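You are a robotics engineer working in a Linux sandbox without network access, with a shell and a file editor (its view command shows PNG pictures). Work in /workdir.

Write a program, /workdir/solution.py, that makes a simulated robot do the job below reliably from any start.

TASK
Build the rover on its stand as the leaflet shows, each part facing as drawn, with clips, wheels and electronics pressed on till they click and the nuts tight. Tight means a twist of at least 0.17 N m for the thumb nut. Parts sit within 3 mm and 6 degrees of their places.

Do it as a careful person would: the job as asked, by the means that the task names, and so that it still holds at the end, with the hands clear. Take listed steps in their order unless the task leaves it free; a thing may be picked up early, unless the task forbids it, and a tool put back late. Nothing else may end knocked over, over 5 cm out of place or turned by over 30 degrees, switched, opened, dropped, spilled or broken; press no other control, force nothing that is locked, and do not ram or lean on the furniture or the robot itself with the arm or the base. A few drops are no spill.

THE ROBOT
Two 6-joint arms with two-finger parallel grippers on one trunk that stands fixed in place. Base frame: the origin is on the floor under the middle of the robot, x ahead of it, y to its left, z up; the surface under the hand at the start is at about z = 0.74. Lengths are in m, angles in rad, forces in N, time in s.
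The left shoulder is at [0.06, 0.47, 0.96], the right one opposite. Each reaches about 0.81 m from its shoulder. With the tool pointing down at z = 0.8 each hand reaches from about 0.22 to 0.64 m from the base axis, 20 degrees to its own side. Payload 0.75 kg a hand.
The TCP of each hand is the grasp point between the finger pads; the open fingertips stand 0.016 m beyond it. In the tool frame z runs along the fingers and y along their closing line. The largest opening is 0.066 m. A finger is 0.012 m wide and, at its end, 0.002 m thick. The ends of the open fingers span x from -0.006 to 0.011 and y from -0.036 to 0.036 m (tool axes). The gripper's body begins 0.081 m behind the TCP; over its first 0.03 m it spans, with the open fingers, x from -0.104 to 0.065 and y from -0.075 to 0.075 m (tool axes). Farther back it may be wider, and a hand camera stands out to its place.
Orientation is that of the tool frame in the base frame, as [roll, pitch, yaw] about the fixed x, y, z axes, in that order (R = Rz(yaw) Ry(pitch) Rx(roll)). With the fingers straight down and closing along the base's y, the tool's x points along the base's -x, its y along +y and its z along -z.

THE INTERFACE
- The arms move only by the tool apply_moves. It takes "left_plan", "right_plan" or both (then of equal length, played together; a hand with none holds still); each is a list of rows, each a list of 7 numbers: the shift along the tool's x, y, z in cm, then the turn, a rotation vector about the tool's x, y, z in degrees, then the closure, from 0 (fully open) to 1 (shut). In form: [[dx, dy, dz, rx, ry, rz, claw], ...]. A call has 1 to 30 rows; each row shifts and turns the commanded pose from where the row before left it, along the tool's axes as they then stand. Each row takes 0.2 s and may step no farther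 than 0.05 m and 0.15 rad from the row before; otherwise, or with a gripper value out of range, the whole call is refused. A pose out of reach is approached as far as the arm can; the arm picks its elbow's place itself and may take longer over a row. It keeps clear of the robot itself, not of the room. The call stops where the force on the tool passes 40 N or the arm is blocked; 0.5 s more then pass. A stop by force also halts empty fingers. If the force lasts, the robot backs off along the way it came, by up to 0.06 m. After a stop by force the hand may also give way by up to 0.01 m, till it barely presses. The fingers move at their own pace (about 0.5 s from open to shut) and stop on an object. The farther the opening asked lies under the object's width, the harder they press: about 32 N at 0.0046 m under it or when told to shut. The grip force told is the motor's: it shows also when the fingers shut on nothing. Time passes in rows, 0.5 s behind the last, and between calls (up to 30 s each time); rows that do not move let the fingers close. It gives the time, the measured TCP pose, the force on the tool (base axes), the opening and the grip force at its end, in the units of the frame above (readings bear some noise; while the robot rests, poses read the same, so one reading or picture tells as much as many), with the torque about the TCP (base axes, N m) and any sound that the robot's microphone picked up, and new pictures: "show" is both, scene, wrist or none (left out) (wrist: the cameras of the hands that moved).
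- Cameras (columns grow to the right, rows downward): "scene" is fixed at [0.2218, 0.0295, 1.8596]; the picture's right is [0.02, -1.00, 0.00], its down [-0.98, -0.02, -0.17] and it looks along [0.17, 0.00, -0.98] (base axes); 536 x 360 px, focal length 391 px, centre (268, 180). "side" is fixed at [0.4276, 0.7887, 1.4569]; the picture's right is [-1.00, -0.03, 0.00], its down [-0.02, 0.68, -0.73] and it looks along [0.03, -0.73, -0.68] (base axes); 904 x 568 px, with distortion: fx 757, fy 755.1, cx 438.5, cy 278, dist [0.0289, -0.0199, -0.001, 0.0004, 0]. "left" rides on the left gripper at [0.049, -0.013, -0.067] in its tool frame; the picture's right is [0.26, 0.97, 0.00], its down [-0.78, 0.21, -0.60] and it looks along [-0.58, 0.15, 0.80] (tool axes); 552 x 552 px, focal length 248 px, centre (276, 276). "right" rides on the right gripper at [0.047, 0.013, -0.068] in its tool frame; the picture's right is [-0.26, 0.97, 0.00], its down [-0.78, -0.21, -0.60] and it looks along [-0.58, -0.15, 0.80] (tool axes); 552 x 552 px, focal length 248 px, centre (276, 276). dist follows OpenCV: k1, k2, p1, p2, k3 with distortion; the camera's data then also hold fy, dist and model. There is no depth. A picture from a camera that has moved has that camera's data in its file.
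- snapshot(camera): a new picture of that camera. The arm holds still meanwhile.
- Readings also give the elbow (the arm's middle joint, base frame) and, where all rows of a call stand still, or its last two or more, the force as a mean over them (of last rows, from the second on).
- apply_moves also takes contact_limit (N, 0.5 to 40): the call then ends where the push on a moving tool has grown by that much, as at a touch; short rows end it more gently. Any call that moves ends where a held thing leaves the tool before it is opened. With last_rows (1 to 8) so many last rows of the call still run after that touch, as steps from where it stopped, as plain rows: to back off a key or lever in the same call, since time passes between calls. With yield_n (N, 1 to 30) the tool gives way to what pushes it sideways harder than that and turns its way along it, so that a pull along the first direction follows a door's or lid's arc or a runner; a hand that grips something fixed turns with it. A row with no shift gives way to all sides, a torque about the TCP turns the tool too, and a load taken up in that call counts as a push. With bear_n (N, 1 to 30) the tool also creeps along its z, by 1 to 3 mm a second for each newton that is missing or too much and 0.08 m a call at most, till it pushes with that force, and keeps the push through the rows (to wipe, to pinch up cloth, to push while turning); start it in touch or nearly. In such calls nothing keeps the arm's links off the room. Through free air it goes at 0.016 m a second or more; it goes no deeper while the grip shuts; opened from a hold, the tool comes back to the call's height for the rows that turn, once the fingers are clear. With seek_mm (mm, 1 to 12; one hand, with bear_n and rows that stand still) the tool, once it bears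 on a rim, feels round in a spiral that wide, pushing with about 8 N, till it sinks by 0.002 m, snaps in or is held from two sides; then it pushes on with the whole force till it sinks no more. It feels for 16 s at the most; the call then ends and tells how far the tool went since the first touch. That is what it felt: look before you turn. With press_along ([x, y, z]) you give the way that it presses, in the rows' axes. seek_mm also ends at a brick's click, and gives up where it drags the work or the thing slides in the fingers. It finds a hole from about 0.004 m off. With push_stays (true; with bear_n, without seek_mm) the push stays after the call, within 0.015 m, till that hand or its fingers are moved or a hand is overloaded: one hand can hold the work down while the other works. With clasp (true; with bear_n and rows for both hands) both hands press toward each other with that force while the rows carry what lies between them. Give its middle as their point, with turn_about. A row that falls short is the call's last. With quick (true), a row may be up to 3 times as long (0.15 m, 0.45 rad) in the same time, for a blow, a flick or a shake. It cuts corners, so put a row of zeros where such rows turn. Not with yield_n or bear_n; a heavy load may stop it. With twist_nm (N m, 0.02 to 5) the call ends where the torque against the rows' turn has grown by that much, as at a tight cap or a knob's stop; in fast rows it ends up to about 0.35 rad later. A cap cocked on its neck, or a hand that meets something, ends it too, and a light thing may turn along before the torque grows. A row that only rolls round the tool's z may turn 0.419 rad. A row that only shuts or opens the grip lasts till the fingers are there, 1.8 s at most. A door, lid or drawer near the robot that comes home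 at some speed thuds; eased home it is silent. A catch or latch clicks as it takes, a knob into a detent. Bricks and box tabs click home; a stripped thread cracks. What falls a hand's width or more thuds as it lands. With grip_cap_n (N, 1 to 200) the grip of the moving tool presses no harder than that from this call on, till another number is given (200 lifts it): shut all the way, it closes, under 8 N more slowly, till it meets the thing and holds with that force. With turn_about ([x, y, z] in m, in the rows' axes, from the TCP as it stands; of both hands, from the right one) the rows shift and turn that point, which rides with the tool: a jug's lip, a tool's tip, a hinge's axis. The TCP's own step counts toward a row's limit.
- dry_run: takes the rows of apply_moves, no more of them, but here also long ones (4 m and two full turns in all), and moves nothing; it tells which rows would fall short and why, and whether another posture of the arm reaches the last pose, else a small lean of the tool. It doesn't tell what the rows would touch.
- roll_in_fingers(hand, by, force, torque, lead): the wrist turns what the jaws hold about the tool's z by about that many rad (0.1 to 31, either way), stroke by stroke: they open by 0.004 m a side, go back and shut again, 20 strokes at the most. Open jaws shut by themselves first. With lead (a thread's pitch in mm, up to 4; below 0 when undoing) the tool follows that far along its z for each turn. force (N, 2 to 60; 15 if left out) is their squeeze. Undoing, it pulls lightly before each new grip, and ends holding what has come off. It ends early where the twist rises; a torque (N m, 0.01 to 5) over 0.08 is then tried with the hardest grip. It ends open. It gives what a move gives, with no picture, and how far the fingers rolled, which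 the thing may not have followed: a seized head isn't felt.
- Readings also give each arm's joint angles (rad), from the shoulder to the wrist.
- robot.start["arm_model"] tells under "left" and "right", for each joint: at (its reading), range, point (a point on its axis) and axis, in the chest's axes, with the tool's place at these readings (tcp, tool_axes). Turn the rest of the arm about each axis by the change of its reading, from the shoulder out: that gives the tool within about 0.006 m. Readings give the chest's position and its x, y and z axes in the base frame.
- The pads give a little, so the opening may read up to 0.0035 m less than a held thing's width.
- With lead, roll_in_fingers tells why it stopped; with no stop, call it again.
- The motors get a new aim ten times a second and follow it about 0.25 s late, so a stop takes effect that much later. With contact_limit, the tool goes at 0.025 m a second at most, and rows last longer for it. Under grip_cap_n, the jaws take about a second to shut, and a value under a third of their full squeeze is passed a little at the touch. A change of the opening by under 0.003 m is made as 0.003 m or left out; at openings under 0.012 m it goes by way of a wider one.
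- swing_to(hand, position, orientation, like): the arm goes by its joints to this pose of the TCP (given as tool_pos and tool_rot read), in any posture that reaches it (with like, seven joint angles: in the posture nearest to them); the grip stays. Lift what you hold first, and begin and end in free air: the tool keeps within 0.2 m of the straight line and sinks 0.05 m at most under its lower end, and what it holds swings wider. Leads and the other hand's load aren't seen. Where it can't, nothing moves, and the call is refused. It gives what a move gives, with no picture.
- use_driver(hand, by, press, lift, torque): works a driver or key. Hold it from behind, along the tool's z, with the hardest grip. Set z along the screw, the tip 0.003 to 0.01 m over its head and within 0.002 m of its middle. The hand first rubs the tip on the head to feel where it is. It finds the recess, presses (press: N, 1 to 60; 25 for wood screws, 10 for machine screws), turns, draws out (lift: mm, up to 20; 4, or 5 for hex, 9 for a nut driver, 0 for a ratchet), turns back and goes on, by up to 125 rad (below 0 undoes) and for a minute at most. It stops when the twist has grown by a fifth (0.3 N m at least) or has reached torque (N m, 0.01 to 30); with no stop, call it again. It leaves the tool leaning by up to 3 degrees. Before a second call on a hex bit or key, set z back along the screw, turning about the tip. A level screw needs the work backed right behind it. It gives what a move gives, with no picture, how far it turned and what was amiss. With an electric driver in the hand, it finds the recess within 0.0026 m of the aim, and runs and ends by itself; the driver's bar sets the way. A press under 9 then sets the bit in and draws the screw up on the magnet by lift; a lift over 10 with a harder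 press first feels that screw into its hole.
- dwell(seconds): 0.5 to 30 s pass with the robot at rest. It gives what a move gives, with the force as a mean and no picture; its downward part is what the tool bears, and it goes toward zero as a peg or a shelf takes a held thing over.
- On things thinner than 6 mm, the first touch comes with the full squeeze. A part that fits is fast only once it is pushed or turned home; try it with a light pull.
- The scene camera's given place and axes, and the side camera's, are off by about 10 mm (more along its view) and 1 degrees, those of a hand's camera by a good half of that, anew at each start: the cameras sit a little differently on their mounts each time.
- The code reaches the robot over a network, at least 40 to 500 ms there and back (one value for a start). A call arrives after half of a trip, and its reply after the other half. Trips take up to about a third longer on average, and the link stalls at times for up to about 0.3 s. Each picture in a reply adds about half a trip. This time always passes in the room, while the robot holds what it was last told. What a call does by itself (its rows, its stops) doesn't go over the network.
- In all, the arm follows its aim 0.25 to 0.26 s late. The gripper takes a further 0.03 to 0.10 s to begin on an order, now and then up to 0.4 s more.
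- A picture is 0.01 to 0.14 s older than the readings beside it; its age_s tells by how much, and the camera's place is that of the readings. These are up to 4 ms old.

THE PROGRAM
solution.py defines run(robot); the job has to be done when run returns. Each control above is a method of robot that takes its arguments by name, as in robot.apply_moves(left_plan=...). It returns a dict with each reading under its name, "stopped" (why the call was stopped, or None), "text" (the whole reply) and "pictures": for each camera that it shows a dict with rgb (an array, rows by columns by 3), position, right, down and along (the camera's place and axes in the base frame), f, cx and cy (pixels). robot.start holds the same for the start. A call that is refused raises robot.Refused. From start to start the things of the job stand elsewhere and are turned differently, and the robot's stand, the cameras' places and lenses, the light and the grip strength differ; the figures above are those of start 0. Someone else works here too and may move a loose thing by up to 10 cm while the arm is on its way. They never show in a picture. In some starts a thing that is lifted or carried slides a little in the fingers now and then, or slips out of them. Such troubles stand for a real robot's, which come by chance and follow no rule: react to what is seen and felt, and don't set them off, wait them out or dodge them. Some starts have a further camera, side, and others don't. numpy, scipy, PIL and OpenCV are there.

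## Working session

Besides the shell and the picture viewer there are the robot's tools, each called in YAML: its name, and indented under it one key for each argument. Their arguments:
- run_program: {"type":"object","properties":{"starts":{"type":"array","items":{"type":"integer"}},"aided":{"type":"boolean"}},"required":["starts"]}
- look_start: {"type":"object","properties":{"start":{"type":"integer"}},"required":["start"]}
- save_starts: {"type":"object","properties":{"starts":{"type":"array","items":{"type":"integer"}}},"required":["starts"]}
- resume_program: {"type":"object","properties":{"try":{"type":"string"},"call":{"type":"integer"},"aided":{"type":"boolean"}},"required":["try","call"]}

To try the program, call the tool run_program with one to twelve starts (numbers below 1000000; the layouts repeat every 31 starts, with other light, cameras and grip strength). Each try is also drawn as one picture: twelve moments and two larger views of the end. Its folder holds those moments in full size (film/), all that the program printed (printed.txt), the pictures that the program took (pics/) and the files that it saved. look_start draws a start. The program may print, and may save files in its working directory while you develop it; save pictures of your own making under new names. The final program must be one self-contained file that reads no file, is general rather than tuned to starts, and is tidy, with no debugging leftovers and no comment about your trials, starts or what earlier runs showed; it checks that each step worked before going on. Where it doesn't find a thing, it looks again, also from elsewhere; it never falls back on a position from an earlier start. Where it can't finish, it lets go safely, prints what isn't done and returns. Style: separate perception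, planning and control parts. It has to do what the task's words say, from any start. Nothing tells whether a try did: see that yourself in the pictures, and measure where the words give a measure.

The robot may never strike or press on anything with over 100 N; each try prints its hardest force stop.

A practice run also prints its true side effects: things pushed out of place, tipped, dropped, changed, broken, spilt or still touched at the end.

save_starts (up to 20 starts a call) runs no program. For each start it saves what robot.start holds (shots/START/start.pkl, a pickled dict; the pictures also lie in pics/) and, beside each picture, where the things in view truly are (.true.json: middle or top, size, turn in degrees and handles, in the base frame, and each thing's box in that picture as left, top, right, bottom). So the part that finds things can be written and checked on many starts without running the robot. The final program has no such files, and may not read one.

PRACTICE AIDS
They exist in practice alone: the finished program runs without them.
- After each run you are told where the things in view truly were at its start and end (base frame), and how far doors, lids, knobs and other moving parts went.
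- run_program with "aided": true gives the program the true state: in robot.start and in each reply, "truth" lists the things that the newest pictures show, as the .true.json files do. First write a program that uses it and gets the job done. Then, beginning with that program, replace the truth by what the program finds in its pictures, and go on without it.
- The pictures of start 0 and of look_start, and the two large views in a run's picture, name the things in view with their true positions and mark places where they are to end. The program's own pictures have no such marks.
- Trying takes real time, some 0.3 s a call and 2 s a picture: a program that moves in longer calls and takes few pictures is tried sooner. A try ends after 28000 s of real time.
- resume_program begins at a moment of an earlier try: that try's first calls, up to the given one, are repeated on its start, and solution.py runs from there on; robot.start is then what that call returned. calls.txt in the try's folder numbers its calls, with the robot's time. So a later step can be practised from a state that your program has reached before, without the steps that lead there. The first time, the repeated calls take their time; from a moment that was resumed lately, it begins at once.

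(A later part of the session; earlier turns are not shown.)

```bash
cd /workdir && cat src/b_zrobot.py src/c_vision.py
```

```text
# ======================================================================================
# Model of the robot
# ======================================================================================

HANDS = ("left", "right")
OPENING = 66.0
FINGERTIP, PAD = np.array([3.0, 0.0, 16.0]), np.array([3.0, 0.0, 12.0])


def turns(axis, angles):
    """Rotations about one coordinate axis."""
    R = np.zeros(np.shape(angles) + (3, 3))
    i, j = (axis + 1) % 3, (axis + 2) % 3
    R[..., axis, axis], R[..., i, i], R[..., j, j] = 1, np.cos(angles), np.cos(angles)
    R[..., j, i], R[..., i, j] = np.sin(angles), -np.sin(angles)
    return R


class Chain:
    """Kinematics of one arm: waist, shoulder, elbow and a wrist of three joints. Works on batches."""

    AXES = (2, 1, 1, 2, 1, 2)
    LINKS = np.array([(0, 0, 0), (59.6, 0, 300), (0, 0, 300), (0, 0, 0), (0, 0, 0), (0, 0, 200)])
    LOW = np.array([-2.0, -1.7, 0.4, -2.95, 0.25, -2.97])
    HIGH = np.array([2.0, 1.205, 2.9, 2.95, 2.13, 2.97])
    MASSES = {1: (0.8, (20, 0, 200)), 2: (0.75, (0, 0, 170)), 5: (0.75, (-20, 0, 90))}

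    def __init__(self, shoulder):
        self.shoulder = np.array(shoulder, float)

    def links(self, q):
        """A point on each joint's axis, the axes, the weight's torque about them (N m) and the tool's pose."""
        q = np.asarray(q, float)
        R, p = np.broadcast_to(np.eye(3), q.shape[:-1] + (3, 3)), np.broadcast_to(self.shoulder, q.shape[:-1] + (3,))
        origins, axes, torque = np.zeros(q.shape + (3,)), np.zeros(q.shape + (3,)), np.zeros(q.shape)
        for j, axis in enumerate(self.AXES):
            origins[..., j, :], axes[..., j, :] = p, R[..., axis]
            R = R @ turns(axis, q[..., j])
            if j in self.MASSES:
                mass, centre = self.MASSES[j]
                lever = (p + R @ np.array(centre, float))[..., None, :] - origins
                torque += 0.00981 * mass * (axes[..., 1] * lever[..., 0] - axes[..., 0] * lever[..., 1])
            p = p + R @ self.LINKS[j]
        T = np.zeros(q.shape[:-1] + (4, 4))
        T[..., :3, :3], T[..., :3, 3], T[..., 3, 3] = R, p, 1
        return origins, axes, torque, T

    def tool(self, q):
        return self.links(q)[3]

    def solve(self, T):
        """Joint angles for tool poses; a pose too far away gets a stretched elbow, which allows() rejects."""
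        wrist = T[..., :3, 3] - self.LINKS[5, 2] * T[..., :3, 2] - self.shoulder
        upper, fore, crank = norm(self.LINKS[1]), self.LINKS[2, 2], np.arctan2(self.LINKS[1, 0], self.LINKS[1, 2])
        bend = np.arccos(np.clip(((wrist ** 2).sum(-1) - upper ** 2 - fore ** 2) / (2 * upper * fore), -1, 1))
        waist, elbow = np.arctan2(wrist[..., 1], wrist[..., 0]), bend + crank
        shoulder = (np.arctan2(np.hypot(wrist[..., 0], wrist[..., 1]), wrist[..., 2]) - crank
                    - np.arctan2(fore * np.sin(bend), upper + fore * np.cos(bend)))
        M = turns(1, -shoulder - elbow) @ turns(2, -waist) @ T[..., :3, :3]
        return np.stack([waist, shoulder, elbow, np.arctan2(M[..., 1, 2], M[..., 0, 2]),
                         np.arccos(np.clip(M[..., 2, 2], -1, 1)), np.arctan2(M[..., 2, 1], -M[..., 2, 0])], -1)

    def allows(self, q):
        return ((q > self.LOW) & (q < self.HIGH)).all(-1)

    def strain(self, q):
        """How awkward postures are: close to a limit, stretched or with the wrist nearly straight."""
        room = np.minimum(q - self.LOW, self.HIGH - q)
        cost = (np.clip(1 - room / [0.2, 0.15, 0.35, 0.5, 0.4, 0.2], 0, 1) ** 2).sum(-1) + 0.1 * np.abs(q[..., 3])
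        return np.where(self.allows(q), cost, np.inf)


def finger_pieces(opening, margin=0.0):
    """The tapering ends of both fingers, in the tool's frame."""
    wider = margin * np.array([-1, 1])
    return [(np.vstack([box((-2, 8) + wider, k * (opening / 2 + np.array([0.15, 1.75]) + wider), (16 + margin,)),
                        box((-18.6, 17.7) + 2 * wider, k * (opening / 2 + np.array([4.5, 22.2]) + 2 * wider), (-32,))]),
             "black") for k in SIDES]


def finger_root_pieces(opening):
    levels = [((-18.6, 17.7), (4.5, 22.2), -32), ((-25, 28), (5, 25), -41), ((-28, 28), (6, 25), -55),
              ((-20, 20), (3, 25), -73)]
    return [(np.vstack([box(x, k * (opening / 2 + np.array(y)), (z,)) for x, y, z in levels]), "black") for k in SIDES]


def finger_shape(opening, margin=0.0):
    return Shape(finger_pieces(opening, margin), 1.5)


def finger_root_shape(opening):
    return Shape(finger_root_pieces(opening), 50)


@functools.lru_cache(maxsize=None)
def gripper_shape(hand, opening):
    """Fingers, rail, motor, wrist, the housing behind and the camera in front."""
    camera = -15 if hand == "left" else 15
    body = [box((-24, 24), (-78, 78), (-102, -70)), box((-38, 30), (-30, 30), (-225, -100)),
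            np.vstack([box((-109,), (-26, 26), (-120, -86)), box((-36,), (-26, 26), (-145, -100))]),
            np.vstack([box((43, 70), (camera - 15, camera + 15), (-95, -64)),
                       box((22,), (camera - 7, camera + 7), (-90, -76))])]
    return Shape(finger_pieces(opening) + finger_root_pieces(opening) + [(corners, "black") for corners in body], 5)


def trunk_shape():
    """The platform that carries the arms, and their feet."""
    feet = [(rod(105, (800, 990), (60, 470 * k)), "black") for k in SIDES]
    return Shape(feet + [(box((-100, 182), (-680, 680), (760, 845)), "black")], 20)
# ======================================================================================
# Perception: pictures, and models fitted to them
# ======================================================================================

MATERIALS = ["blue", "green", "red", "yellow", "brass", "wood", "orange", "black", "white", "metal", "hole", "other"]
MATERIAL = {name: number for number, name in enumerate(MATERIALS)}
UNKNOWN = MATERIAL["other"]
# hue and its spread in degrees, and the saturations between which the colour becomes certain
HUES = {"blue": (222, 16, 0.06, 0.22), "green": (142, 22, 0.05, 0.18), "red": (0, 10, 0.12, 0.3),
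        "yellow": (50, 7, 0.12, 0.4), "brass": (43, 8, 0.08, 0.25), "wood": (31, 7, 0.1, 0.25),
        "orange": (22, 8, 0.3, 0.5)}


def ramp(value, low, high):
    return np.clip((value - low) / (high - low), 0, 1)


def likeness(colours):
    """How much colours (the bare table being 1, 1, 1) look like each material."""
    r, g, b = np.moveaxis(colours, -1, 0)
    x, y, level = r - (g + b) / 2, (g - b) * 0.866, colours.max(-1)
    hue, saturation = np.arctan2(y, x), np.hypot(x, y) / (level + 0.15)
    grey = 1 - ramp(saturation, 0.12, 0.25)
    table = {name: np.exp(-0.5 * (wrap(hue - centre * DEG) / (spread * DEG)) ** 2) * ramp(saturation, low, high)
             for name, (centre, spread, low, high) in HUES.items()}
    table["brass"] = np.maximum(table["brass"], ramp(colours.min(-1), 1.05, 1.3))
    table["black"] = grey * (1 - ramp(level, 0.4, 0.7))
    table["white"] = grey * ramp(level, 0.55, 1.05)
    table["metal"] = grey * ramp(level, 0.1, 0.3)
    table["hole"] = table["other"] = np.ones_like(level)
    return np.stack([table[name] for name in MATERIALS], -1).astype(np.float32)


class Frame:
    """A pose that a fit may adjust."""

    def __init__(self, T):
        self.T = np.array(T, float)


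class Picture(Frame):
    """A camera's picture; T is the camera's pose (x right, y down, z along)."""

    SCALE = np.float32(8192)

    def __init__(self, data):
        super().__init__(pose(np.array(data["position"]) * 1000,
                              orthonormal(np.array([data["right"], data["down"], data["along"]]).T)))
        self.f, self.centre = float(data["f"]), np.array([data["cx"], data["cy"]]) - 0.5
        rgb = np.ascontiguousarray(data["rgb"])
        if data.get("dist") is not None:
            lens = np.array([[self.f, 0, self.centre[0]], [0, data.get("fy", self.f), self.centre[1]], [0, 0, 1]])
            plain = lens.copy()
            plain[1, 1] = self.f
            rgb = cv2.undistort(rgb, lens, np.array(data["dist"], float), None, plain)
        self.rgb = rgb  #D
        self.size, self.hidden, self.riders = np.array(rgb.shape[1::-1]), np.zeros(rgb.shape[:2], np.uint8), []
        smooth = cv2.GaussianBlur(rgb.astype(np.float32), (0, 0), 0.6)
        self.levels = (smooth / self.table_colour(smooth) * self.SCALE).astype(np.uint16)

    def table_colour(self, smooth):
        v, u = np.mgrid[4:self.size[1]:8, 4:self.size[0]:8]
        uv = np.c_[u.ravel(), v.ravel()]
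        colours, spot = smooth[uv[:, 1], uv[:, 0]] + 1, self.on_level(uv, TABLE_Z)
        usable = (np.ptp(colours, axis=1) < 0.3 * colours.max(1)) & (colours.mean(1) > 70)
        central = usable & (np.abs(spot[:, 0] - 480) < 260) & (np.abs(spot[:, 1]) < 600)
        colours = colours[central if central.sum() > 150 else usable]
        if len(colours) < 20:
            return np.full(3, 170, np.float32)
        level = colours.mean(1)
        return (np.median(colours / level[:, None], axis=0) * np.percentile(level, 65)).astype(np.float32)

    def project(self, points):
        local = apply(inv(self.T), points)
        return local[..., :2] / np.maximum(local[..., 2:], 1e-3) * self.f + self.centre

    def rays(self, uv):
        flat = (np.asarray(uv, float) - self.centre) / self.f
        return unit(np.concatenate([flat, np.ones_like(flat[..., :1])], -1)) @ self.T[:3, :3].T

    def on_level(self, uv, z):
        rays = self.rays(uv)
        return self.T[:3, 3] + rays * ((z - self.T[2, 3]) / np.minimum(rays[..., 2], -1e-3))[..., None]

    def shows(self, uv, margin=2):
        inside = ((uv > margin) & (uv < self.size - 1 - margin)).all(-1)
        u, v = np.moveaxis(np.clip(np.rint(uv), 0, self.size - 1).astype(int), -1, 0)
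        return inside & (self.hidden[v, u] == 0)

    def sample(self, uv):
        levels = cv2.remap(self.levels, uv.astype(np.float32), None, cv2.INTER_LINEAR, borderMode=cv2.BORDER_REPLICATE)
        return levels / self.SCALE

    def cover(self, things, margin):
        """The pixels that things cover, widened by a margin."""
        mask = np.zeros_like(self.hidden)
        for thing in things:
            for solid in thing.shape.solids:
                corners = apply(thing.T, solid.corners)
                uv = self.project(corners[(corners - self.T[:3, 3]) @ self.T[:3, 2] > 2])
                if len(uv) > 2:
                    cv2.fillConvexPoly(mask, cv2.convexHull(np.clip(np.rint(uv), -9999, 9999).astype(np.int32)), 1)
        return cv2.dilate(mask, cv2.getStructuringElement(cv2.MORPH_ELLIPSE, (2 * margin + 1,) * 2))

    def share_seen(self, thing):
        """How much of a thing lies in the picture and outside its hidden parts."""
        points = apply(thing.T, thing.shape.points[::max(1, len(thing.shape.points) // 40)])
        return float((self.shows(self.project(points)) & ((points - self.T[:3, 3]) @ self.T[:3, 2] > 15)).mean())


class Thing(Frame):
    """A shape at a pose."""

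    def __init__(self, shape, T, part=None):
        super().__init__(T)
        self.shape, self.part = shape, part


def cast(things, origin, rays):
    """First hits of unit rays: distance, thing, solid, material and normal."""
    distance, normal = np.full(len(rays), np.inf), np.zeros((len(rays), 3))
    which, solid, material = np.full(len(rays), -1), np.full(len(rays), -1), np.full(len(rays), UNKNOWN)
    for number, thing in enumerate(things):
        to = apply(thing.T, thing.shape.centre) - origin
        ahead = rays @ to
        index = np.flatnonzero(to @ to - thing.shape.radius ** 2 < ahead * np.abs(ahead))
        if len(index):
            d, owner, n = thing.shape.cast(apply(inv(thing.T), origin), rays[index] @ thing.T[:3, :3])
            hit = d < distance[index]
            index, owner = index[hit], owner[hit]
            distance[index], which[index], solid[index] = d[hit], number, owner
            material[index] = np.array([MATERIAL[s.material] for s in thing.shape.solids])[owner]
            normal[index] = n[hit] @ thing.T[:3, :3].T
    return distance, which, solid, material, normal


class Outline:
    """The edges of one thing that a picture should show, and where they are found in it."""

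    def __init__(self, picture, thing, others=(), most=900):
        self.picture, self.thing = picture, thing
        shape, eye = thing.shape, picture.T[:3, 3]
        to_eye = apply(inv(thing.T), eye) - shape.points
        front1, front2 = (shape.n1 * to_eye).sum(1) > 0, (shape.n2 * to_eye).sum(1) > 0
        index = np.flatnonzero((front1 != front2) | (front1 & shape.sharp))
        points = apply(thing.T, shape.points[index])
        index = index[picture.shows(picture.project(points)) & ((points - eye) @ picture.T[:3, 2] > 15)]
        thinning = max(1.0, len(index) / (2 * most))
        index = index[np.arange(0, len(index) - 0.5, thinning).astype(int)]
        points = apply(thing.T, shape.points[index])
        uv = picture.project(points)
        tangent = picture.project(points + shape.tangents[index] @ thing.T[:3, :3].T) - uv
        length = np.linalg.norm(tangent, axis=1) * shape.length[index] * thinning
        normal = unit(tangent[:, ::-1] * [1, -1])
        riders = [Thing(rider.shape, picture.T @ rider.T) for rider in picture.riders]
        hits = cast([thing] + [o for o in others if o is not thing] + riders, eye,
                    picture.rays(np.vstack([uv + 0.6 * normal, uv - 0.6 * normal])))
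        distance, which, solid, material, facing = (h.reshape(2, len(index), *h.shape[1:]) for h in hits)
        depth = np.linalg.norm(points - eye, axis=1)
        own = (which == 0) & (solid == shape.owner[index])
        slack = 0.7 + 2.5 * depth / picture.f
        seen = own.any(0) & (distance > depth - slack).all(0) & (length > 0.2)
        same = (material[0] == material[1]) & ((facing[0] * facing[1]).sum(1) > 0.85)
        step = np.ptp(np.minimum(distance, 1e4), axis=0) > 2 * slack
        keep = seen & (~same | step)
        faint = np.where(same, 0.3, np.where(material[0] == material[1], 0.6, 1.0))
        faint = faint * np.where((np.abs(points[:, 2] - TABLE_Z) < 2.5) & (material == UNKNOWN).any(0), 0.4, 1)
        self.index, self.normal, self.material = index[keep], normal[keep], material[:, keep]
        self.weight = (np.minimum(length, 4) / 3 * faint)[keep]
        self.found, self.strength = np.zeros((keep.sum(), 1, 2)), np.zeros((keep.sum(), 1))

    def points(self):
        return apply(self.thing.T, self.thing.shape.points[self.index])

    def search(self, reach):
        """Collects the likely places of each edge point within reach pixels across it."""
        if not len(self.index):
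            return
        uv, normal = self.picture.project(self.points()), self.normal
        offsets = np.arange(-reach - 2.5, reach + 2.6, 0.5)
        line = uv[:, None] + offsets[:, None] * normal[:, None]
        aside = (normal[:, ::-1] * [1, -1])[:, None]
        colours = sum(self.picture.sample(line + k * aside) for k in (-1, 0, 1)) / 3
        change = colours[:, 2:] - colours[:, :-2]
        tint = change - change.mean(-1, keepdims=True)
        slope = np.sqrt((change ** 2).mean(-1) + 3 * (tint ** 2).mean(-1))
        before, here, after = slope[:, 2:-4], slope[:, 3:-3], slope[:, 4:-2]
        peak = (here > before) & (here >= after) & self.picture.shows(line[:, 4:-4], 1)
        best = np.argsort(-here * peak, axis=1)[:, :2 + int(reach / 2)]
        row = np.arange(len(uv))[:, None]
        before, here, after = before[row, best], here[row, best], after[row, best]
        place = offsets[best + 4] + 0.25 * np.clip((before - after) / np.minimum(before - 2 * here + after, -1e-6), -1, 1)
        plus, minus = colours[row, best + 7], colours[row, best + 1]
        floor = 0.012 + 0.03 * (plus + minus).mean(-1) / 2
        self.strength = peak[row, best] * here ** 2 / (here ** 2 + floor ** 2) * self.agreement(plus, minus)
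        self.found = uv[:, None] + place[..., None] * normal[:, None]

    def agreement(self, plus, minus):
        """How well the colours on both sides of an edge suit the materials expected there."""
        row, (a, b) = np.arange(len(plus)), self.material
        on_plus, on_minus = likeness(plus), likeness(minus)
        darker = (minus.mean(-1) - plus.mean(-1)) / (minus.mean(-1) + plus.mean(-1) + 0.1)
        tone = np.array([{"black": -2, "hole": -1, "white": 1}.get(name, 0) for name in MATERIALS])
        votes = np.sign(tone[b] - tone[a])[:, None] * np.clip(darker * 8, -1, 1) * 0.7
        for material, sign in ((a, 1), (b, -1)):
            coloured = (material < len(HUES))[:, None]
            votes = votes + coloured * sign * 2 * (on_plus[row, :, material] - on_minus[row, :, material])
        present = np.where((a == b)[:, None], np.maximum(on_plus[row, :, a], on_minus[row, :, a]),
                           on_plus[row, :, a] * 0.5 + on_minus[row, :, b] * 0.5)
        expected = np.where((a == b) | ((tone[a] == tone[b]) & (np.minimum(a, b) >= len(HUES))), 0.7, 0.3)
        return np.clip(expected[:, None] + votes, 0.03, 1) * (0.2 + 0.8 * ramp(present, 0.1, 0.7))

    def misses(self, spread):
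        """Each point's distance to its likeliest place in the picture, and the trust in that place."""
        miss = ((self.found - self.picture.project(self.points())[:, None]) * self.normal[:, None]).sum(-1)
        trust = self.strength * np.exp(-0.5 * (miss / spread) ** 2)
        row, best = np.arange(len(miss)), trust.argmax(1)
        return miss[row, best], trust[row, best]

    def pull(self):
        """Pixels across the edge for each mm that its point moves."""
        local = apply(inv(self.picture.T), self.points())
        inward = -(self.normal * local[:, :2]).sum(1) / local[:, 2]
        return (np.c_[self.normal, inward] * self.picture.f / local[:, 2:]) @ self.picture.T[:3, :3].T

    def quality(self):
        """The share of the expected edges that the picture bears out."""
        return float(self.weight @ self.misses(0.9)[1] / (self.weight.sum() + 1))

    def evidence(self):
        """The thing's pose as seen from the camera, and the information on it, in the thing's own axes."""
        (miss, trust), T = self.misses(0.7), self.thing.T
        pull, weight = self.pull() @ T[:3, :3], np.sqrt(trust * self.weight) / 0.8
        rows = np.c_[pull, np.cross(self.thing.shape.points[self.index], pull)] * weight[:, None]
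        information = rows.T @ rows
        step = np.linalg.solve(information + np.diag(np.repeat([4.0, 0.08], 3) ** -2), rows.T @ (miss * weight))
        return inv(self.picture.T) @ T @ pose(step[:3], rot(step[3:])), information


class Tie:
    """What is known of a frame's pose beforehand: relative to another frame, or to the base."""

    def __init__(self, frame, shift, turn, to=None, axes=None):
        self.frame, self.to = frame, to or Frame(np.eye(4))
        self.relative = inv(self.to.T) @ frame.T
        axes = np.eye(3) if axes is None else axes
        self.weights = np.kron(np.eye(2), axes.T) / np.r_[np.broadcast_to(shift, 3), np.broadcast_to(turn, 3)][:, None]


class Fit:
    """Adjusts frames so that the edges of things fall on their edges in pictures."""

    def __init__(self, sights, ties, others=()):
        self.sights, self.ties = sights, ties
        self.frames = list({id(t.frame): t.frame for t in ties}.values())
        self.slot = {id(f): slice(6 * k, 6 * k + 6) for k, f in enumerate(self.frames)}
        self.others = list({id(t): t for t in [*others, *(thing for _, thing in sights)]}.values())
        self.outlines, self.information = [], np.eye(6 * len(self.frames))

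    def run(self, reach=6, most=900):
        while True:
            self.outlines = [Outline(picture, thing, self.others, most) for picture, thing in self.sights]
            for outline in self.outlines:
                outline.search(max(reach, 2))
            for share in (0.6, 0.5, 0.4, 0.3):
                self.step(max(reach * share, 0.6))
            if reach <= 2:
                return self
            reach = max(reach * 0.5, 2)

    def rows(self, outline, spread):
        miss, trust = outline.misses(spread)
        pull, points = outline.pull(), outline.points()
        rows = np.zeros((len(miss), 6 * len(self.frames)))
        for frame, sign in ((outline.thing, 1), (outline.picture, -1)):
            if id(frame) in self.slot:
                rows[:, self.slot[id(frame)]] = sign * np.c_[pull, np.cross(points - frame.T[:3, 3], pull)]
        weight = np.sqrt(trust * outline.weight) / (1.3 * spread)
        return rows * weight[:, None], miss * weight

    def tie_rows(self, tie):
        rows = np.zeros((6, 6 * len(self.frames)))
        rows[:, self.slot[id(tie.frame)]] = np.eye(6)
        if id(tie.to) in self.slot:
            lever = -np.eye(6)
            lever[:3, 3:] = -np.cross(np.eye(3), tie.frame.T[:3, 3] - tie.to.T[:3, 3]).T
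            rows[:, self.slot[id(tie.to)]] = lever
        return tie.weights @ rows, tie.weights @ gap(tie.frame.T, tie.to.T @ tie.relative)

    def step(self, spread):
        blocks = [self.rows(o, spread) for o in self.outlines if len(o.index)] + [self.tie_rows(t) for t in self.ties]
        self.information = sum(a.T @ a for a, _ in blocks)
        change = np.linalg.solve(self.information, sum(a.T @ b for a, b in blocks))
        for frame in self.frames:
            frame.T = twist(change[self.slot[id(frame)]], frame.T[:3, 3]) @ frame.T

    def quality(self, thing):
        """The share of a thing's expected edges that was found, and their length in pixels."""
        outlines = [o for o in self.outlines if o.thing is thing]
        lengths = np.array([3 * o.weight.sum() for o in outlines])
        return float(lengths @ [o.quality() for o in outlines] / (lengths.sum() + 1e-6)), float(lengths.sum())


class Matcher:
    """Slides outlines over a part of a picture to find where they match best."""

    def __init__(self, picture, middle, half, slack=1.2):
        self.picture, self.half = picture, int(half)
        self.corner = np.rint(middle).astype(int) - self.half
        v, u = np.mgrid[:2 * self.half + 1, :2 * self.half + 1]
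        uv = np.stack([u, v], -1) + self.corner
        colours, shown = picture.sample(uv), picture.shows(uv, 0)
        du, dv = cv2.Sobel(colours, -1, 1, 0) / 8, cv2.Sobel(colours, -1, 0, 1) / 8
        slopes = [np.sqrt(((du * np.cos(a) + dv * np.sin(a)) ** 2).mean(-1)) for a in np.arange(8) * np.pi / 8]
        floor = 0.008 + 0.02 * colours.mean(-1)
        self.edges = []
        for k in range(8):
            edge = np.maximum(slopes[k] - slopes[k - 4], 0)
            edge = np.where(shown, edge ** 2 / (edge ** 2 + floor ** 2), 0.3).astype(np.float32)
            self.edges.append(cv2.GaussianBlur(edge, (0, 0), slack))
        self.looks = np.where(shown, np.moveaxis(likeness(colours), -1, 0), 0.3).astype(np.float32)

    def best_shift(self, outline, reach):
        """The best score of an outline and its shift in pixels."""
        uv = self.picture.project(outline.points()) - self.corner
        turn = np.rint(np.arctan2(outline.normal[:, 1], outline.normal[:, 0]) / np.pi * 8).astype(int) % 8
        spots = np.rint([uv, uv + 1.8 * outline.normal, uv - 1.8 * outline.normal]).astype(int)
        spots = np.clip(spots, reach, 2 * self.half - reach)
        total = np.zeros((2 * reach + 1,) * 2, np.float32)
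        for k, (a, b) in enumerate(outline.material.T):
            here, plus, minus = ((slice(v - reach, v + reach + 1), slice(u - reach, u + reach + 1))
                                 for u, v in spots[:, k])
            if a == UNKNOWN:
                a, b, plus, minus = b, a, minus, plus
            if b != UNKNOWN:
                colour = (self.looks[a][plus] + self.looks[b][minus]) / 2
            elif a < len(HUES) or a == MATERIAL["black"]:
                colour = self.looks[a][plus] * (1 - 0.8 * self.looks[a][minus])
            else:
                colour = self.looks[a][plus]
            total += outline.weight[k] * (self.edges[turn[k]][here] + 0.2) * (colour + 0.15)
        v, u = np.unravel_index(total.argmax(), total.shape)
        return float(total[v, u] / (outline.weight.sum() + 3)), np.array([u - reach, v - reach])


def match_poses(picture, shape, poses, reach, others=(), level=True):
    """Ranks poses of a shape, each shifted by up to reach mm (on its level, or across the view)."""
    middles = np.array([apply(T, shape.centre) for T in poses])
    local = apply(inv(picture.T), middles.mean(0))
    if local[2] < 20:
        return []
    scale = picture.f / local[2]
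    pixels = int(np.clip(reach * scale, 2, 90))
    extent = (shape.radius + np.linalg.norm(middles - middles.mean(0), axis=1).max()) * scale * norm(local) / local[2]
    matcher = Matcher(picture, picture.project(middles.mean(0)), min(extent + pixels + 6, 420))
    ranked = []
    for T, middle in zip(poses, middles):
        outline = Outline(picture, Thing(shape, T), others, most=70)
        if len(outline.index) > 5:
            score, shift = matcher.best_shift(outline, pixels)
            uv, eye = picture.project(middle) + shift, picture.T[:3, 3]
            moved = picture.on_level(uv, middle[2]) if level else eye + picture.rays(uv) * norm(middle - eye)
            ranked.append((score, pose(moved - middle) @ T))
    return sorted(ranked, key=lambda entry: -entry[0])
```

```bash
cd /workdir && cat src/d_map.py src/e_finder.py
```

```text
# ======================================================================================
# Perception: the map of the table, and the arms' calibration against it
# ======================================================================================

def soften(information, covariance):
    """Information that is left when a further error is added."""
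    return np.linalg.solve(np.eye(6) + information @ covariance, information)


class Calibration:
    """What parts one arm's readings from the truth: joint offsets, bending under weight and the camera's mount."""

    SPREAD = np.r_[np.array([1.2, 1.2, 1.2, 2, 2, 3.5]) * DEG, 1e-6, 0.0015, 0.003, 0.01, 0.015, 1e-6,
                   [7] * 3, [0.7 * DEG] * 3]

    def __init__(self, chain, mount):
        self.chain, self.first_mount = chain, mount
        self.values, self.prior = np.zeros(18), np.diag(self.SPREAD ** -2)

    def error(self, q):
        return self.values[:6] + self.values[6:12] * self.chain.links(q)[2]

    def true(self, reading):
        return reading + self.error(reading)

    def reading(self, q):
        return q - self.error(q - self.values[:6])

    def mount(self):
        return twist(self.values[12:], FINGERTIP) @ self.first_mount

    def camera(self, reading):
        return self.chain.tool(self.true(reading)) @ self.mount()

    def slopes(self, readings, points):
        """How points that ride with the camera move and turn with each value."""
        origins, axes, torque, T = self.chain.links(self.true(readings))
        joints = carried_along(points[:, None], origins, axes)
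        tool_axes, tip = T[:, :3, :3].transpose(0, 2, 1), T[:, :3, :3] @ FINGERTIP + T[:, :3, 3]
        shifts = np.concatenate([tool_axes, 0 * tool_axes], -1)
        slopes = [joints, joints * torque[..., None], shifts, carried_along(points[:, None], tip[:, None], tool_axes)]
        return T @ self.mount(), np.concatenate(slopes, 1).transpose(0, 2, 1)

    def find_fingers(self, pictures):
        """Takes the camera's mount from where the open fingers show, against the background of several pictures."""
        view = copy.copy(pictures[0])
        view.levels, view.hidden = np.mean([p.levels for p in pictures], 0).astype(np.uint16), 0 * view.hidden
        fingers, fits = Thing(finger_shape(OPENING), np.eye(4)), []
        for depth in (-12, -6, 0, 6, 12):
            view.T = self.first_mount
            for _, T in match_poses(view, fingers.shape, [pose(view.T[:3, 2] * depth)], 20, level=False):
                view.T = inv(T) @ self.first_mount
                fit = Fit([(view, fingers)], [Tie(view, 7, 0.6 * DEG)]).run(8)
                fits.append((fit.quality(fingers)[0], view.T, fit.information))
        quality, self.first_mount, information = max(fits, key=lambda entry: entry[0])
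        note("fingers", round(quality, 2), self.first_mount[:3, 3])  #D
        lever = np.eye(6)
        lever[:3, 3:] = np.cross(np.eye(3), self.first_mount[:3, 3] - FINGERTIP).T
        self.prior[12:, 12:] = soften(lever.T @ information @ lever, np.diag(np.repeat([0.3, 0.4 * DEG], 3) ** 2))


class WristPicture(Picture):
    """A picture from a hand's camera, with the fingers left out."""

    def __init__(self, data, calibration, reading, opening, holding):
        super().__init__(data)
        self.calibration, self.reading, self.opening, self.holding = calibration, reading, opening, holding
        self.screen()

    def place(self):
        self.T = self.calibration.camera(self.reading)

    def screen(self):
        self.place()
        tool = inv(self.calibration.mount())
        self.hidden = self.cover([Thing(finger_root_shape(self.opening), self.T @ tool)], 10)
        if self.holding:
            self.riders = [Thing(finger_shape(self.opening, 0.7), tool)]
        else:
            self.hidden |= self.cover([Thing(finger_shape(self.opening, 0.7), self.T @ tool)], 2)


class Part(Thing):
    """A thing of a known kind at one place. Once it has moved, a new Part stands for it."""

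    def __init__(self, kind, T, seat=None):
        super().__init__(kind.shape, T)
        self.kind, self.body, self.seat = kind, kind.body, seat

    def middle(self):
        return apply(self.T, self.shape.centre)

    def loose(self):
        return self.kind in KIT and self.seat is None

    def solid(self):
        return Thing(self.body, self.T, self)


class Sighting:
    """Where one picture shows a part, relative to the camera."""

    def __init__(self, outline, part):
        picture = outline.picture
        self.calibration, self.reading, self.part = picture.calibration, picture.reading, part
        self.seen, information = outline.evidence()
        ray = inv(self.seen)[:3, 3] - part.shape.centre
        extent = np.ptp(picture.project(outline.points()), axis=0).mean() + 1
        floor = np.diag(np.repeat([0.2 + 0.001 * norm(ray), 0.2 * DEG + 0.3 / extent], 3) ** 2)
        floor[:3, :3] += np.outer(ray, ray) * (0.5 / extent) ** 2
        if part.kind.axle is not None:
            floor[3:, 3:] += 1e4 * np.outer(part.kind.axle, part.kind.axle)
        self.information = soften(information, floor)


class World:
    """What stands where, as far as the pictures have told."""

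    def __init__(self, calibrations):
        self.calibrations, self.sightings = calibrations, []
        self.parts, self.clutter, self.table = [], [Thing(trunk_shape(), np.eye(4))], np.zeros((0, 3))

    def of(self, kind):
        return [part for part in self.parts if part.kind is kind]

    def add(self, part):
        """Enters a part that was found; the table reaches at least that far, and what it is perched on stays."""
        self.parts.append(part)
        self.table = np.vstack([self.table, part.middle()])
        prop = {CHASSIS: ((-45, 45), (-55, 75)), WHEEL: ((-21, 21), (-30, 30)), DECK: ((-45, 45), (-55, 55))}.get(part.kind)
        lowest = apply(part.T, part.shape.corners)[:, 2].min() - TABLE_Z
        if prop and part.T[2, 3] - TABLE_Z > {CHASSIS: 20, WHEEL: 34, DECK: 8}[part.kind] and lowest < 25:
            height = 18 if part.kind is CHASSIS else 11
            heading = rot(np.arctan2(part.T[1, 0], part.T[0, 0]) * EZ)
            self.clutter.append(Thing(Shape([(box(*prop, (0, height)), "wood")], 8), pose((*part.T[:2, 3], TABLE_Z), heading)))

    def remove(self, part):
        self.parts.remove(part)

    def obstacles(self, without=None, clutter=True):
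        return [part.solid() for part in self.parts if part is not without] + self.clutter * clutter

    def register(self, picture, reach=4, parts=None, slack=1.0):
        """Sets a picture's camera by the known parts in it, and notes where it shows them. Returns their qualities."""
        parts = [part for part in (self.parts if parts is None else parts)
                 if picture.share_seen(part) > 0.15 and norm(part.middle() - picture.T[:3, 3]) < 12 * part.shape.radius + 200]
        stand_ins = [Thing(part.shape, part.T) for part in parts]
        ties = [Tie(picture, 2 * slack, 0.4 * DEG * slack)] + [Tie(thing, slack, slack * DEG) for thing in stand_ins]
        others = [part for part in self.parts if part not in parts]
        fit = Fit([(picture, thing) for thing in stand_ins], ties, others).run(reach, 400)
        qualities = {}
        for part, outline in zip(parts, fit.outlines):
            if outline.weight.sum() > 6:
                qualities[part] = outline.quality()
                if qualities[part] > 0.4:
                    self.sightings.append(Sighting(outline, part))
        return qualities

    def adjust(self, rounds=3):
        """Finds the calibrations and the parts' poses that agree best with all sightings."""
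        parts = list(dict.fromkeys(sighting.part for sighting in self.sightings))
        first = 18 * len(self.calibrations)
        slots = {part: first + 6 * k + np.arange(6) for k, part in enumerate(parts)}
        for turn in range(rounds):
            leniency = 4.0 * 3 ** (rounds - 1 - turn)
            information, pull = np.zeros((first + 6 * len(parts),) * 2), np.zeros(first + 6 * len(parts))
            for number, calibration in enumerate(self.calibrations):
                own = 18 * number + np.arange(18)
                information[np.ix_(own, own)] += calibration.prior
                pull[own] -= calibration.prior @ calibration.values
                for part, slope, weights, miss in self.terms(calibration, leniency):
                    index = np.r_[own, slots[part]]
                    information[np.ix_(index, index)] += slope.T @ weights @ slope
                    pull[index] -= slope.T @ weights @ miss
            for part, index in slots.items():
                weights, miss = self.lying(part, leniency)
                information[index, index] += weights + np.repeat([30.0, 0.3], 3) ** -2
                pull[index] += weights * miss
            change = np.linalg.solve(information, pull)
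            for number, calibration in enumerate(self.calibrations):
                calibration.values = calibration.values + change[18 * number:18 * number + 18]
            for part, index in slots.items():
                part.T = twist(change[index], part.T[:3, 3]) @ part.T

    def terms(self, calibration, leniency):
        """For each sighting by one arm: its part, and the slope, weights and size of its miss."""
        sightings = [sighting for sighting in self.sightings if sighting.calibration is calibration]
        if not sightings:
            return
        cameras, slopes = calibration.slopes(np.array([s.reading for s in sightings]),
                                             np.array([s.part.T[:3, 3] for s in sightings]))
        for sighting, camera, slope in zip(sightings, cameras, slopes):
            seen = camera @ sighting.seen
            T = sighting.part.T if sighting.part.kind.axle is None else sighting.part.kind.nearest(sighting.part.T, seen)
            axes = np.kron(np.eye(2), seen[:3, :3])
            miss, weights = gap(seen, T), axes @ sighting.information @ axes.T
            sighting.miss, sighting.chi = miss, miss @ weights @ miss  #D
            yield sighting.part, np.c_[-slope, np.eye(6)], weights / (1 + miss @ weights @ miss / leniency ** 2), miss

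    @staticmethod
    def lying(part, leniency):
        """Weights and misses of a part's height and lean, if it seems to lie flat."""
        miss = gap(part.T, part.kind.settled(part.T))
        weights = np.array([0, 0, 0.3 ** -2, (0.2 * DEG) ** -2, (0.2 * DEG) ** -2, 0])
        if part.kind not in (STAND, LEAFLET):
            weights = weights / (1 + weights @ miss ** 2 / (1.5 * leniency) ** 2) ** 2
        return weights, miss


# ======================================================================================
# Perception: finding things
# ======================================================================================

def placed(T, x, y, yaw):
    return pose((x, y, 0), rot(yaw * EZ)) @ T


def find_fixture(picture, kind, xs, ys, yaws, others=()):
    """The quality and pose of the best place for a large, upright thing around the points of a grid."""
    found, lying = [], (kind.rests + kind.perches)[0]
    for x, y in itertools.product(xs, ys):
        poses = [placed(lying, x, y, yaw * DEG) for yaw in yaws]
        found += match_poses(picture, kind.shape, poses, 0.6 * (xs[1] - xs[0]), others)[:1]
    results = [(0.0, None)]
    for _, T in sorted(found, key=lambda entry: -entry[0])[:5]:
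        part = Part(kind, T)
        fit = Fit([(picture, part)], [Tie(part, (15, 15, 3), (DEG, DEG, 0.1))], others).run(6, 300)
        quality, length = fit.quality(part)
        results.append((quality * length / (length + 30), part.T))
    return max(results, key=lambda entry: entry[0])


def find_leaflet(picture):
    return find_fixture(picture, LEAFLET, (580, 700, 820), range(-240, 241, 120), range(-28, 29, 4))


def find_stand(picture, others):
    return find_fixture(picture, STAND, (380, 480, 580), range(-200, 201, 100), range(-120, -59, 6), others)


def blobs(picture, mask, height, least, most):
    """Places over the table of the patches of a mask whose area, in square mm, lies in a range."""
    _, _, stats, middles = cv2.connectedComponentsWithStats(mask.astype(np.uint8))
    spots = picture.on_level(middles[1:], TABLE_Z + height)
    rays = spots - picture.T[:3, 3]
    depth = rays @ picture.T[:3, 2]
    area = stats[1:, 4] * (depth / picture.f) ** 2 * depth / np.linalg.norm(rays, axis=1)
    return spots[(area > least) & (area < most) & (np.abs(spots[:, 0] - 520) < 340) & (np.abs(spots[:, 1]) < 720)]


def follow_up(picture, part, reach, others):
    """Finds a known part in a picture whose camera is only roughly known, and moves the camera to suit."""
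    poses = [spin(yaw * DEG * EZ, part.middle()) @ part.T for yaw in range(-9, 10, 3)]
    poses = [pose(unit(part.middle() - picture.T[:3, 3]) * depth) @ T for T in poses for depth in (-14, 0, 14)]
    first, results = picture.T, [(0.0, picture.T)]
    for _, T in match_poses(picture, part.shape, poses, reach, level=False)[:3]:
        picture.T = part.T @ inv(T) @ first
        fit = Fit([(picture, part)], [Tie(picture, 15, 4 * DEG)], others).run(10, 400)
        results.append((fit.quality(part)[0], picture.T))
    quality, picture.T = max(results, key=lambda entry: entry[0])
    return quality


def spoked_side(wheel, pictures):
    """Above 0 if the pictures show the wheel's dark cut-outs on its +x side and none on the other one."""
    a, votes = np.arange(48) * np.pi / 24, 0.0
    for picture, side in itertools.product(pictures, SIDES):
        ring = apply(wheel.T, along("x", 15.8 * np.cos(a), 15.8 * np.sin(a), 12.8 * side))
        to_eye, uv = picture.T[:3, 3] - ring.mean(0), picture.project(ring)
        facing = side * wheel.T[:3, 0] @ unit(to_eye)
        if facing > 0.2 and picture.shows(uv).all():
            colours = picture.sample(uv[None])[0]
            yellow = colours[:, :2].mean(1) - colours[:, 2]
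            ripple = abs(yellow @ np.exp(6j * a)) / (np.abs(yellow).sum() + 0.1)
            votes += side * facing / norm(to_eye) * (ripple - 0.12)
    note("spoked side", round(votes * 1000, 2))  #D
    return votes


class Finder:
    """Finds loose parts in a set of wrist pictures: patches of colour suggest places, models confirm them."""

    def __init__(self, world, pictures):
        self.world, self.pictures = world, pictures
        self.masks = {picture: self.classify(picture) for picture in pictures}

    @staticmethod
    def classify(picture):
        """A bit for each material that a pixel may show. Metal: all that stands out; hole: small, enclosed dark spots."""
        colours = picture.levels / picture.SCALE
        likely = likeness(colours) > 0.35
        level = np.clip(colours.min(-1) * 128, 0, 255).astype(np.uint8)
        around = cv2.medianBlur(level, 25).astype(np.float32)
        odd = (np.abs(level - around) > 0.11 * around + 2).astype(np.uint8)
        likely[..., MATERIAL["metal"]] = cv2.morphologyEx(odd, cv2.MORPH_CLOSE, np.ones((5, 5), np.uint8))
        grey, rims = colours.mean(-1), []
        for a in np.arange(12) * np.pi / 6:
            spoke = cv2.line(np.zeros((13, 13), np.uint8), (6, 6), (round(6 + 6 * np.cos(a)), round(6 + 6 * np.sin(a))), 1)
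            rims.append(cv2.dilate(grey, spoke))
        rim = np.min(rims, axis=0)
        likely[..., MATERIAL["hole"]] = (grey < 0.8 * rim) & (rim > 0.7)
        return (likely @ (1 << np.arange(len(MATERIALS)))).astype(np.uint16)

    def unexplained(self, picture, material):
        parts = [part for part in self.world.parts if material == "wood" or part.kind not in HOLDERS + [STAND]]
        free = (picture.hidden | picture.cover(parts, 2)) == 0
        return free & (self.masks[picture] >> MATERIAL[material] & 1 > 0)

    def seeds(self, kind):
        """Places where several pictures show a patch that could be of this kind, the likeliest first."""
        seeds = []
        for material, least, most, height in kind.clues:
            spots = np.vstack([blobs(picture, self.unexplained(picture, material), height, least, most)
                               for picture in self.pictures])
            radius, worth = (7, 2) if material == "hole" else (8 + 0.4 * kind.shape.radius, 1)
            while len(spots):
                near = np.linalg.norm(spots[:, None] - spots, axis=-1) < radius
                group = near[near.sum(1).argmax()]
                seeds.append((1 + worth * (int(group.sum()) - 1), np.median(spots[group], axis=0)))
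                spots = spots[~group]
        return sorted(seeds, key=lambda seed: -seed[0])

    def best_views(self, part, count):
        """The pictures that show a part largest and least hidden."""
        worth = []
        for picture in self.pictures:
            seen, eye = picture.share_seen(part), picture.T[:3, 3]
            if seen > 0.3:
                points = apply(part.T, part.shape.points[::len(part.shape.points) // 12])
                hits = cast([other for other in self.world.parts if other is not part], eye, unit(points - eye))[0]
                seen *= (hits > np.linalg.norm(points - eye, axis=1)).mean()
                worth.append((seen ** 2 / norm(part.middle() - eye), picture))
        worth.sort(key=lambda entry: -entry[0])
        return [picture for value, picture in worth[:count] if value > 0.25 * worth[0][0]]

    def examine(self, kind, spot):
        """The quality and the part that best explain a place."""
        views = self.best_views(Part(kind, placed(kind.stances()[0], *spot[:2], 0)), 5)
        poses = [placed(T, *spot[:2], 0) for T in kind.stances()]
        guesses = []
        for picture in views[:2]:
            ranked = match_poses(picture, kind.shape, poses, 8 + 0.22 * kind.shape.radius, self.world.parts)
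            for _, T in distinct(kind, ranked, 4):
                part = Part(kind, T)
                fit = Fit([(view, part) for view in views[:3]], [self.tie(part)], self.world.parts)
                fit.run(12 if kind is DECK else 5, 130)
                guesses.append((self.rating(fit, part), part.T))
        results = [(0.0, None)]
        for _, T in distinct(kind, sorted(guesses, key=lambda entry: -entry[0]), 3):
            part = Part(kind, T)
            fit = Fit([(view, part) for view in views], [self.tie(part)], self.world.parts).run(3, 400)
            results.append((self.rating(fit, part), part))
        note("examine", kind.name, spot, len(views), np.array([r[0] for r in results[1:]]))  #D
        quality, part = max(results, key=lambda entry: entry[0])
        if part and kind is WHEEL and spoked_side(part, self.best_views(part, 8)) < 0:
            part.T = part.T @ spin(np.pi * EZ)
        return quality, part

    @staticmethod
    def tie(part):
        if part.kind is DECK:
            return Tie(part, (5, 5, 6), (5 * DEG, 5 * DEG, 0.1))
        return Tie(part, (4, 4, 2 if part.kind is SPACER else 0.7), (0.7 * DEG, 0.7 * DEG, 0.15))

    @staticmethod
    def rating(fit, part):
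        quality, length = fit.quality(part)
        return quality * length / (length + 40)

    def find(self, kind, count):
        """Adds up to so many parts of a kind to the map."""
        found, seeds = [], self.seeds(kind)
        for support, spot in seeds[:count + (2 if kind in HOLDERS else int(300 / (kind.shape.radius ** 0.5 * 5)))]:
            sure = [entry for entry in found if entry[0] > 0.5]
            if len(sure) >= count and (kind not in (BATTERY, BOARD) or support < 0.5 * sure[0][1]):
                break
            if any(norm((part.middle() - spot)[:2]) < 0.8 * kind.shape.radius for _, _, part in found):
                continue
            quality, part = self.examine(kind, spot)
            if quality > 0.4:
                found.append((quality, support, part))
        added = []
        for quality, _, part in sorted(found, key=lambda entry: -entry[0]):
            if len(added) < count and Room(self.world.obstacles(clutter=False)).around(part.solid()) > -3:
                note("found", kind.name, round(quality, 2), part.middle())  #D
                added.append(part)
                self.world.add(part)
        return added

    def tighten(self, parts=None, reach=4):
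        """Lets all pictures correct the map and the calibrations."""
        self.world.sightings = [s for s in self.world.sightings if not any(s.reading is p.reading for p in self.pictures)]
        for picture in self.pictures:
            picture.place()
            self.world.register(picture, reach, parts, reach / 3)
        self.world.adjust()
        for picture in self.pictures:
            picture.place()


def distinct(kind, ranked, count):
    """The first few ranked poses that differ from each other."""
    chosen = []
    for score, T in ranked:
        misses = [gap(kind.nearest(T, other), other) for _, other in chosen]
        if all(norm(miss[:3]) > 4 or norm(miss[3:]) > 25 * DEG for miss in misses):
            chosen.append((score, T))
        if len(chosen) == count:
            break
    return chosen
```

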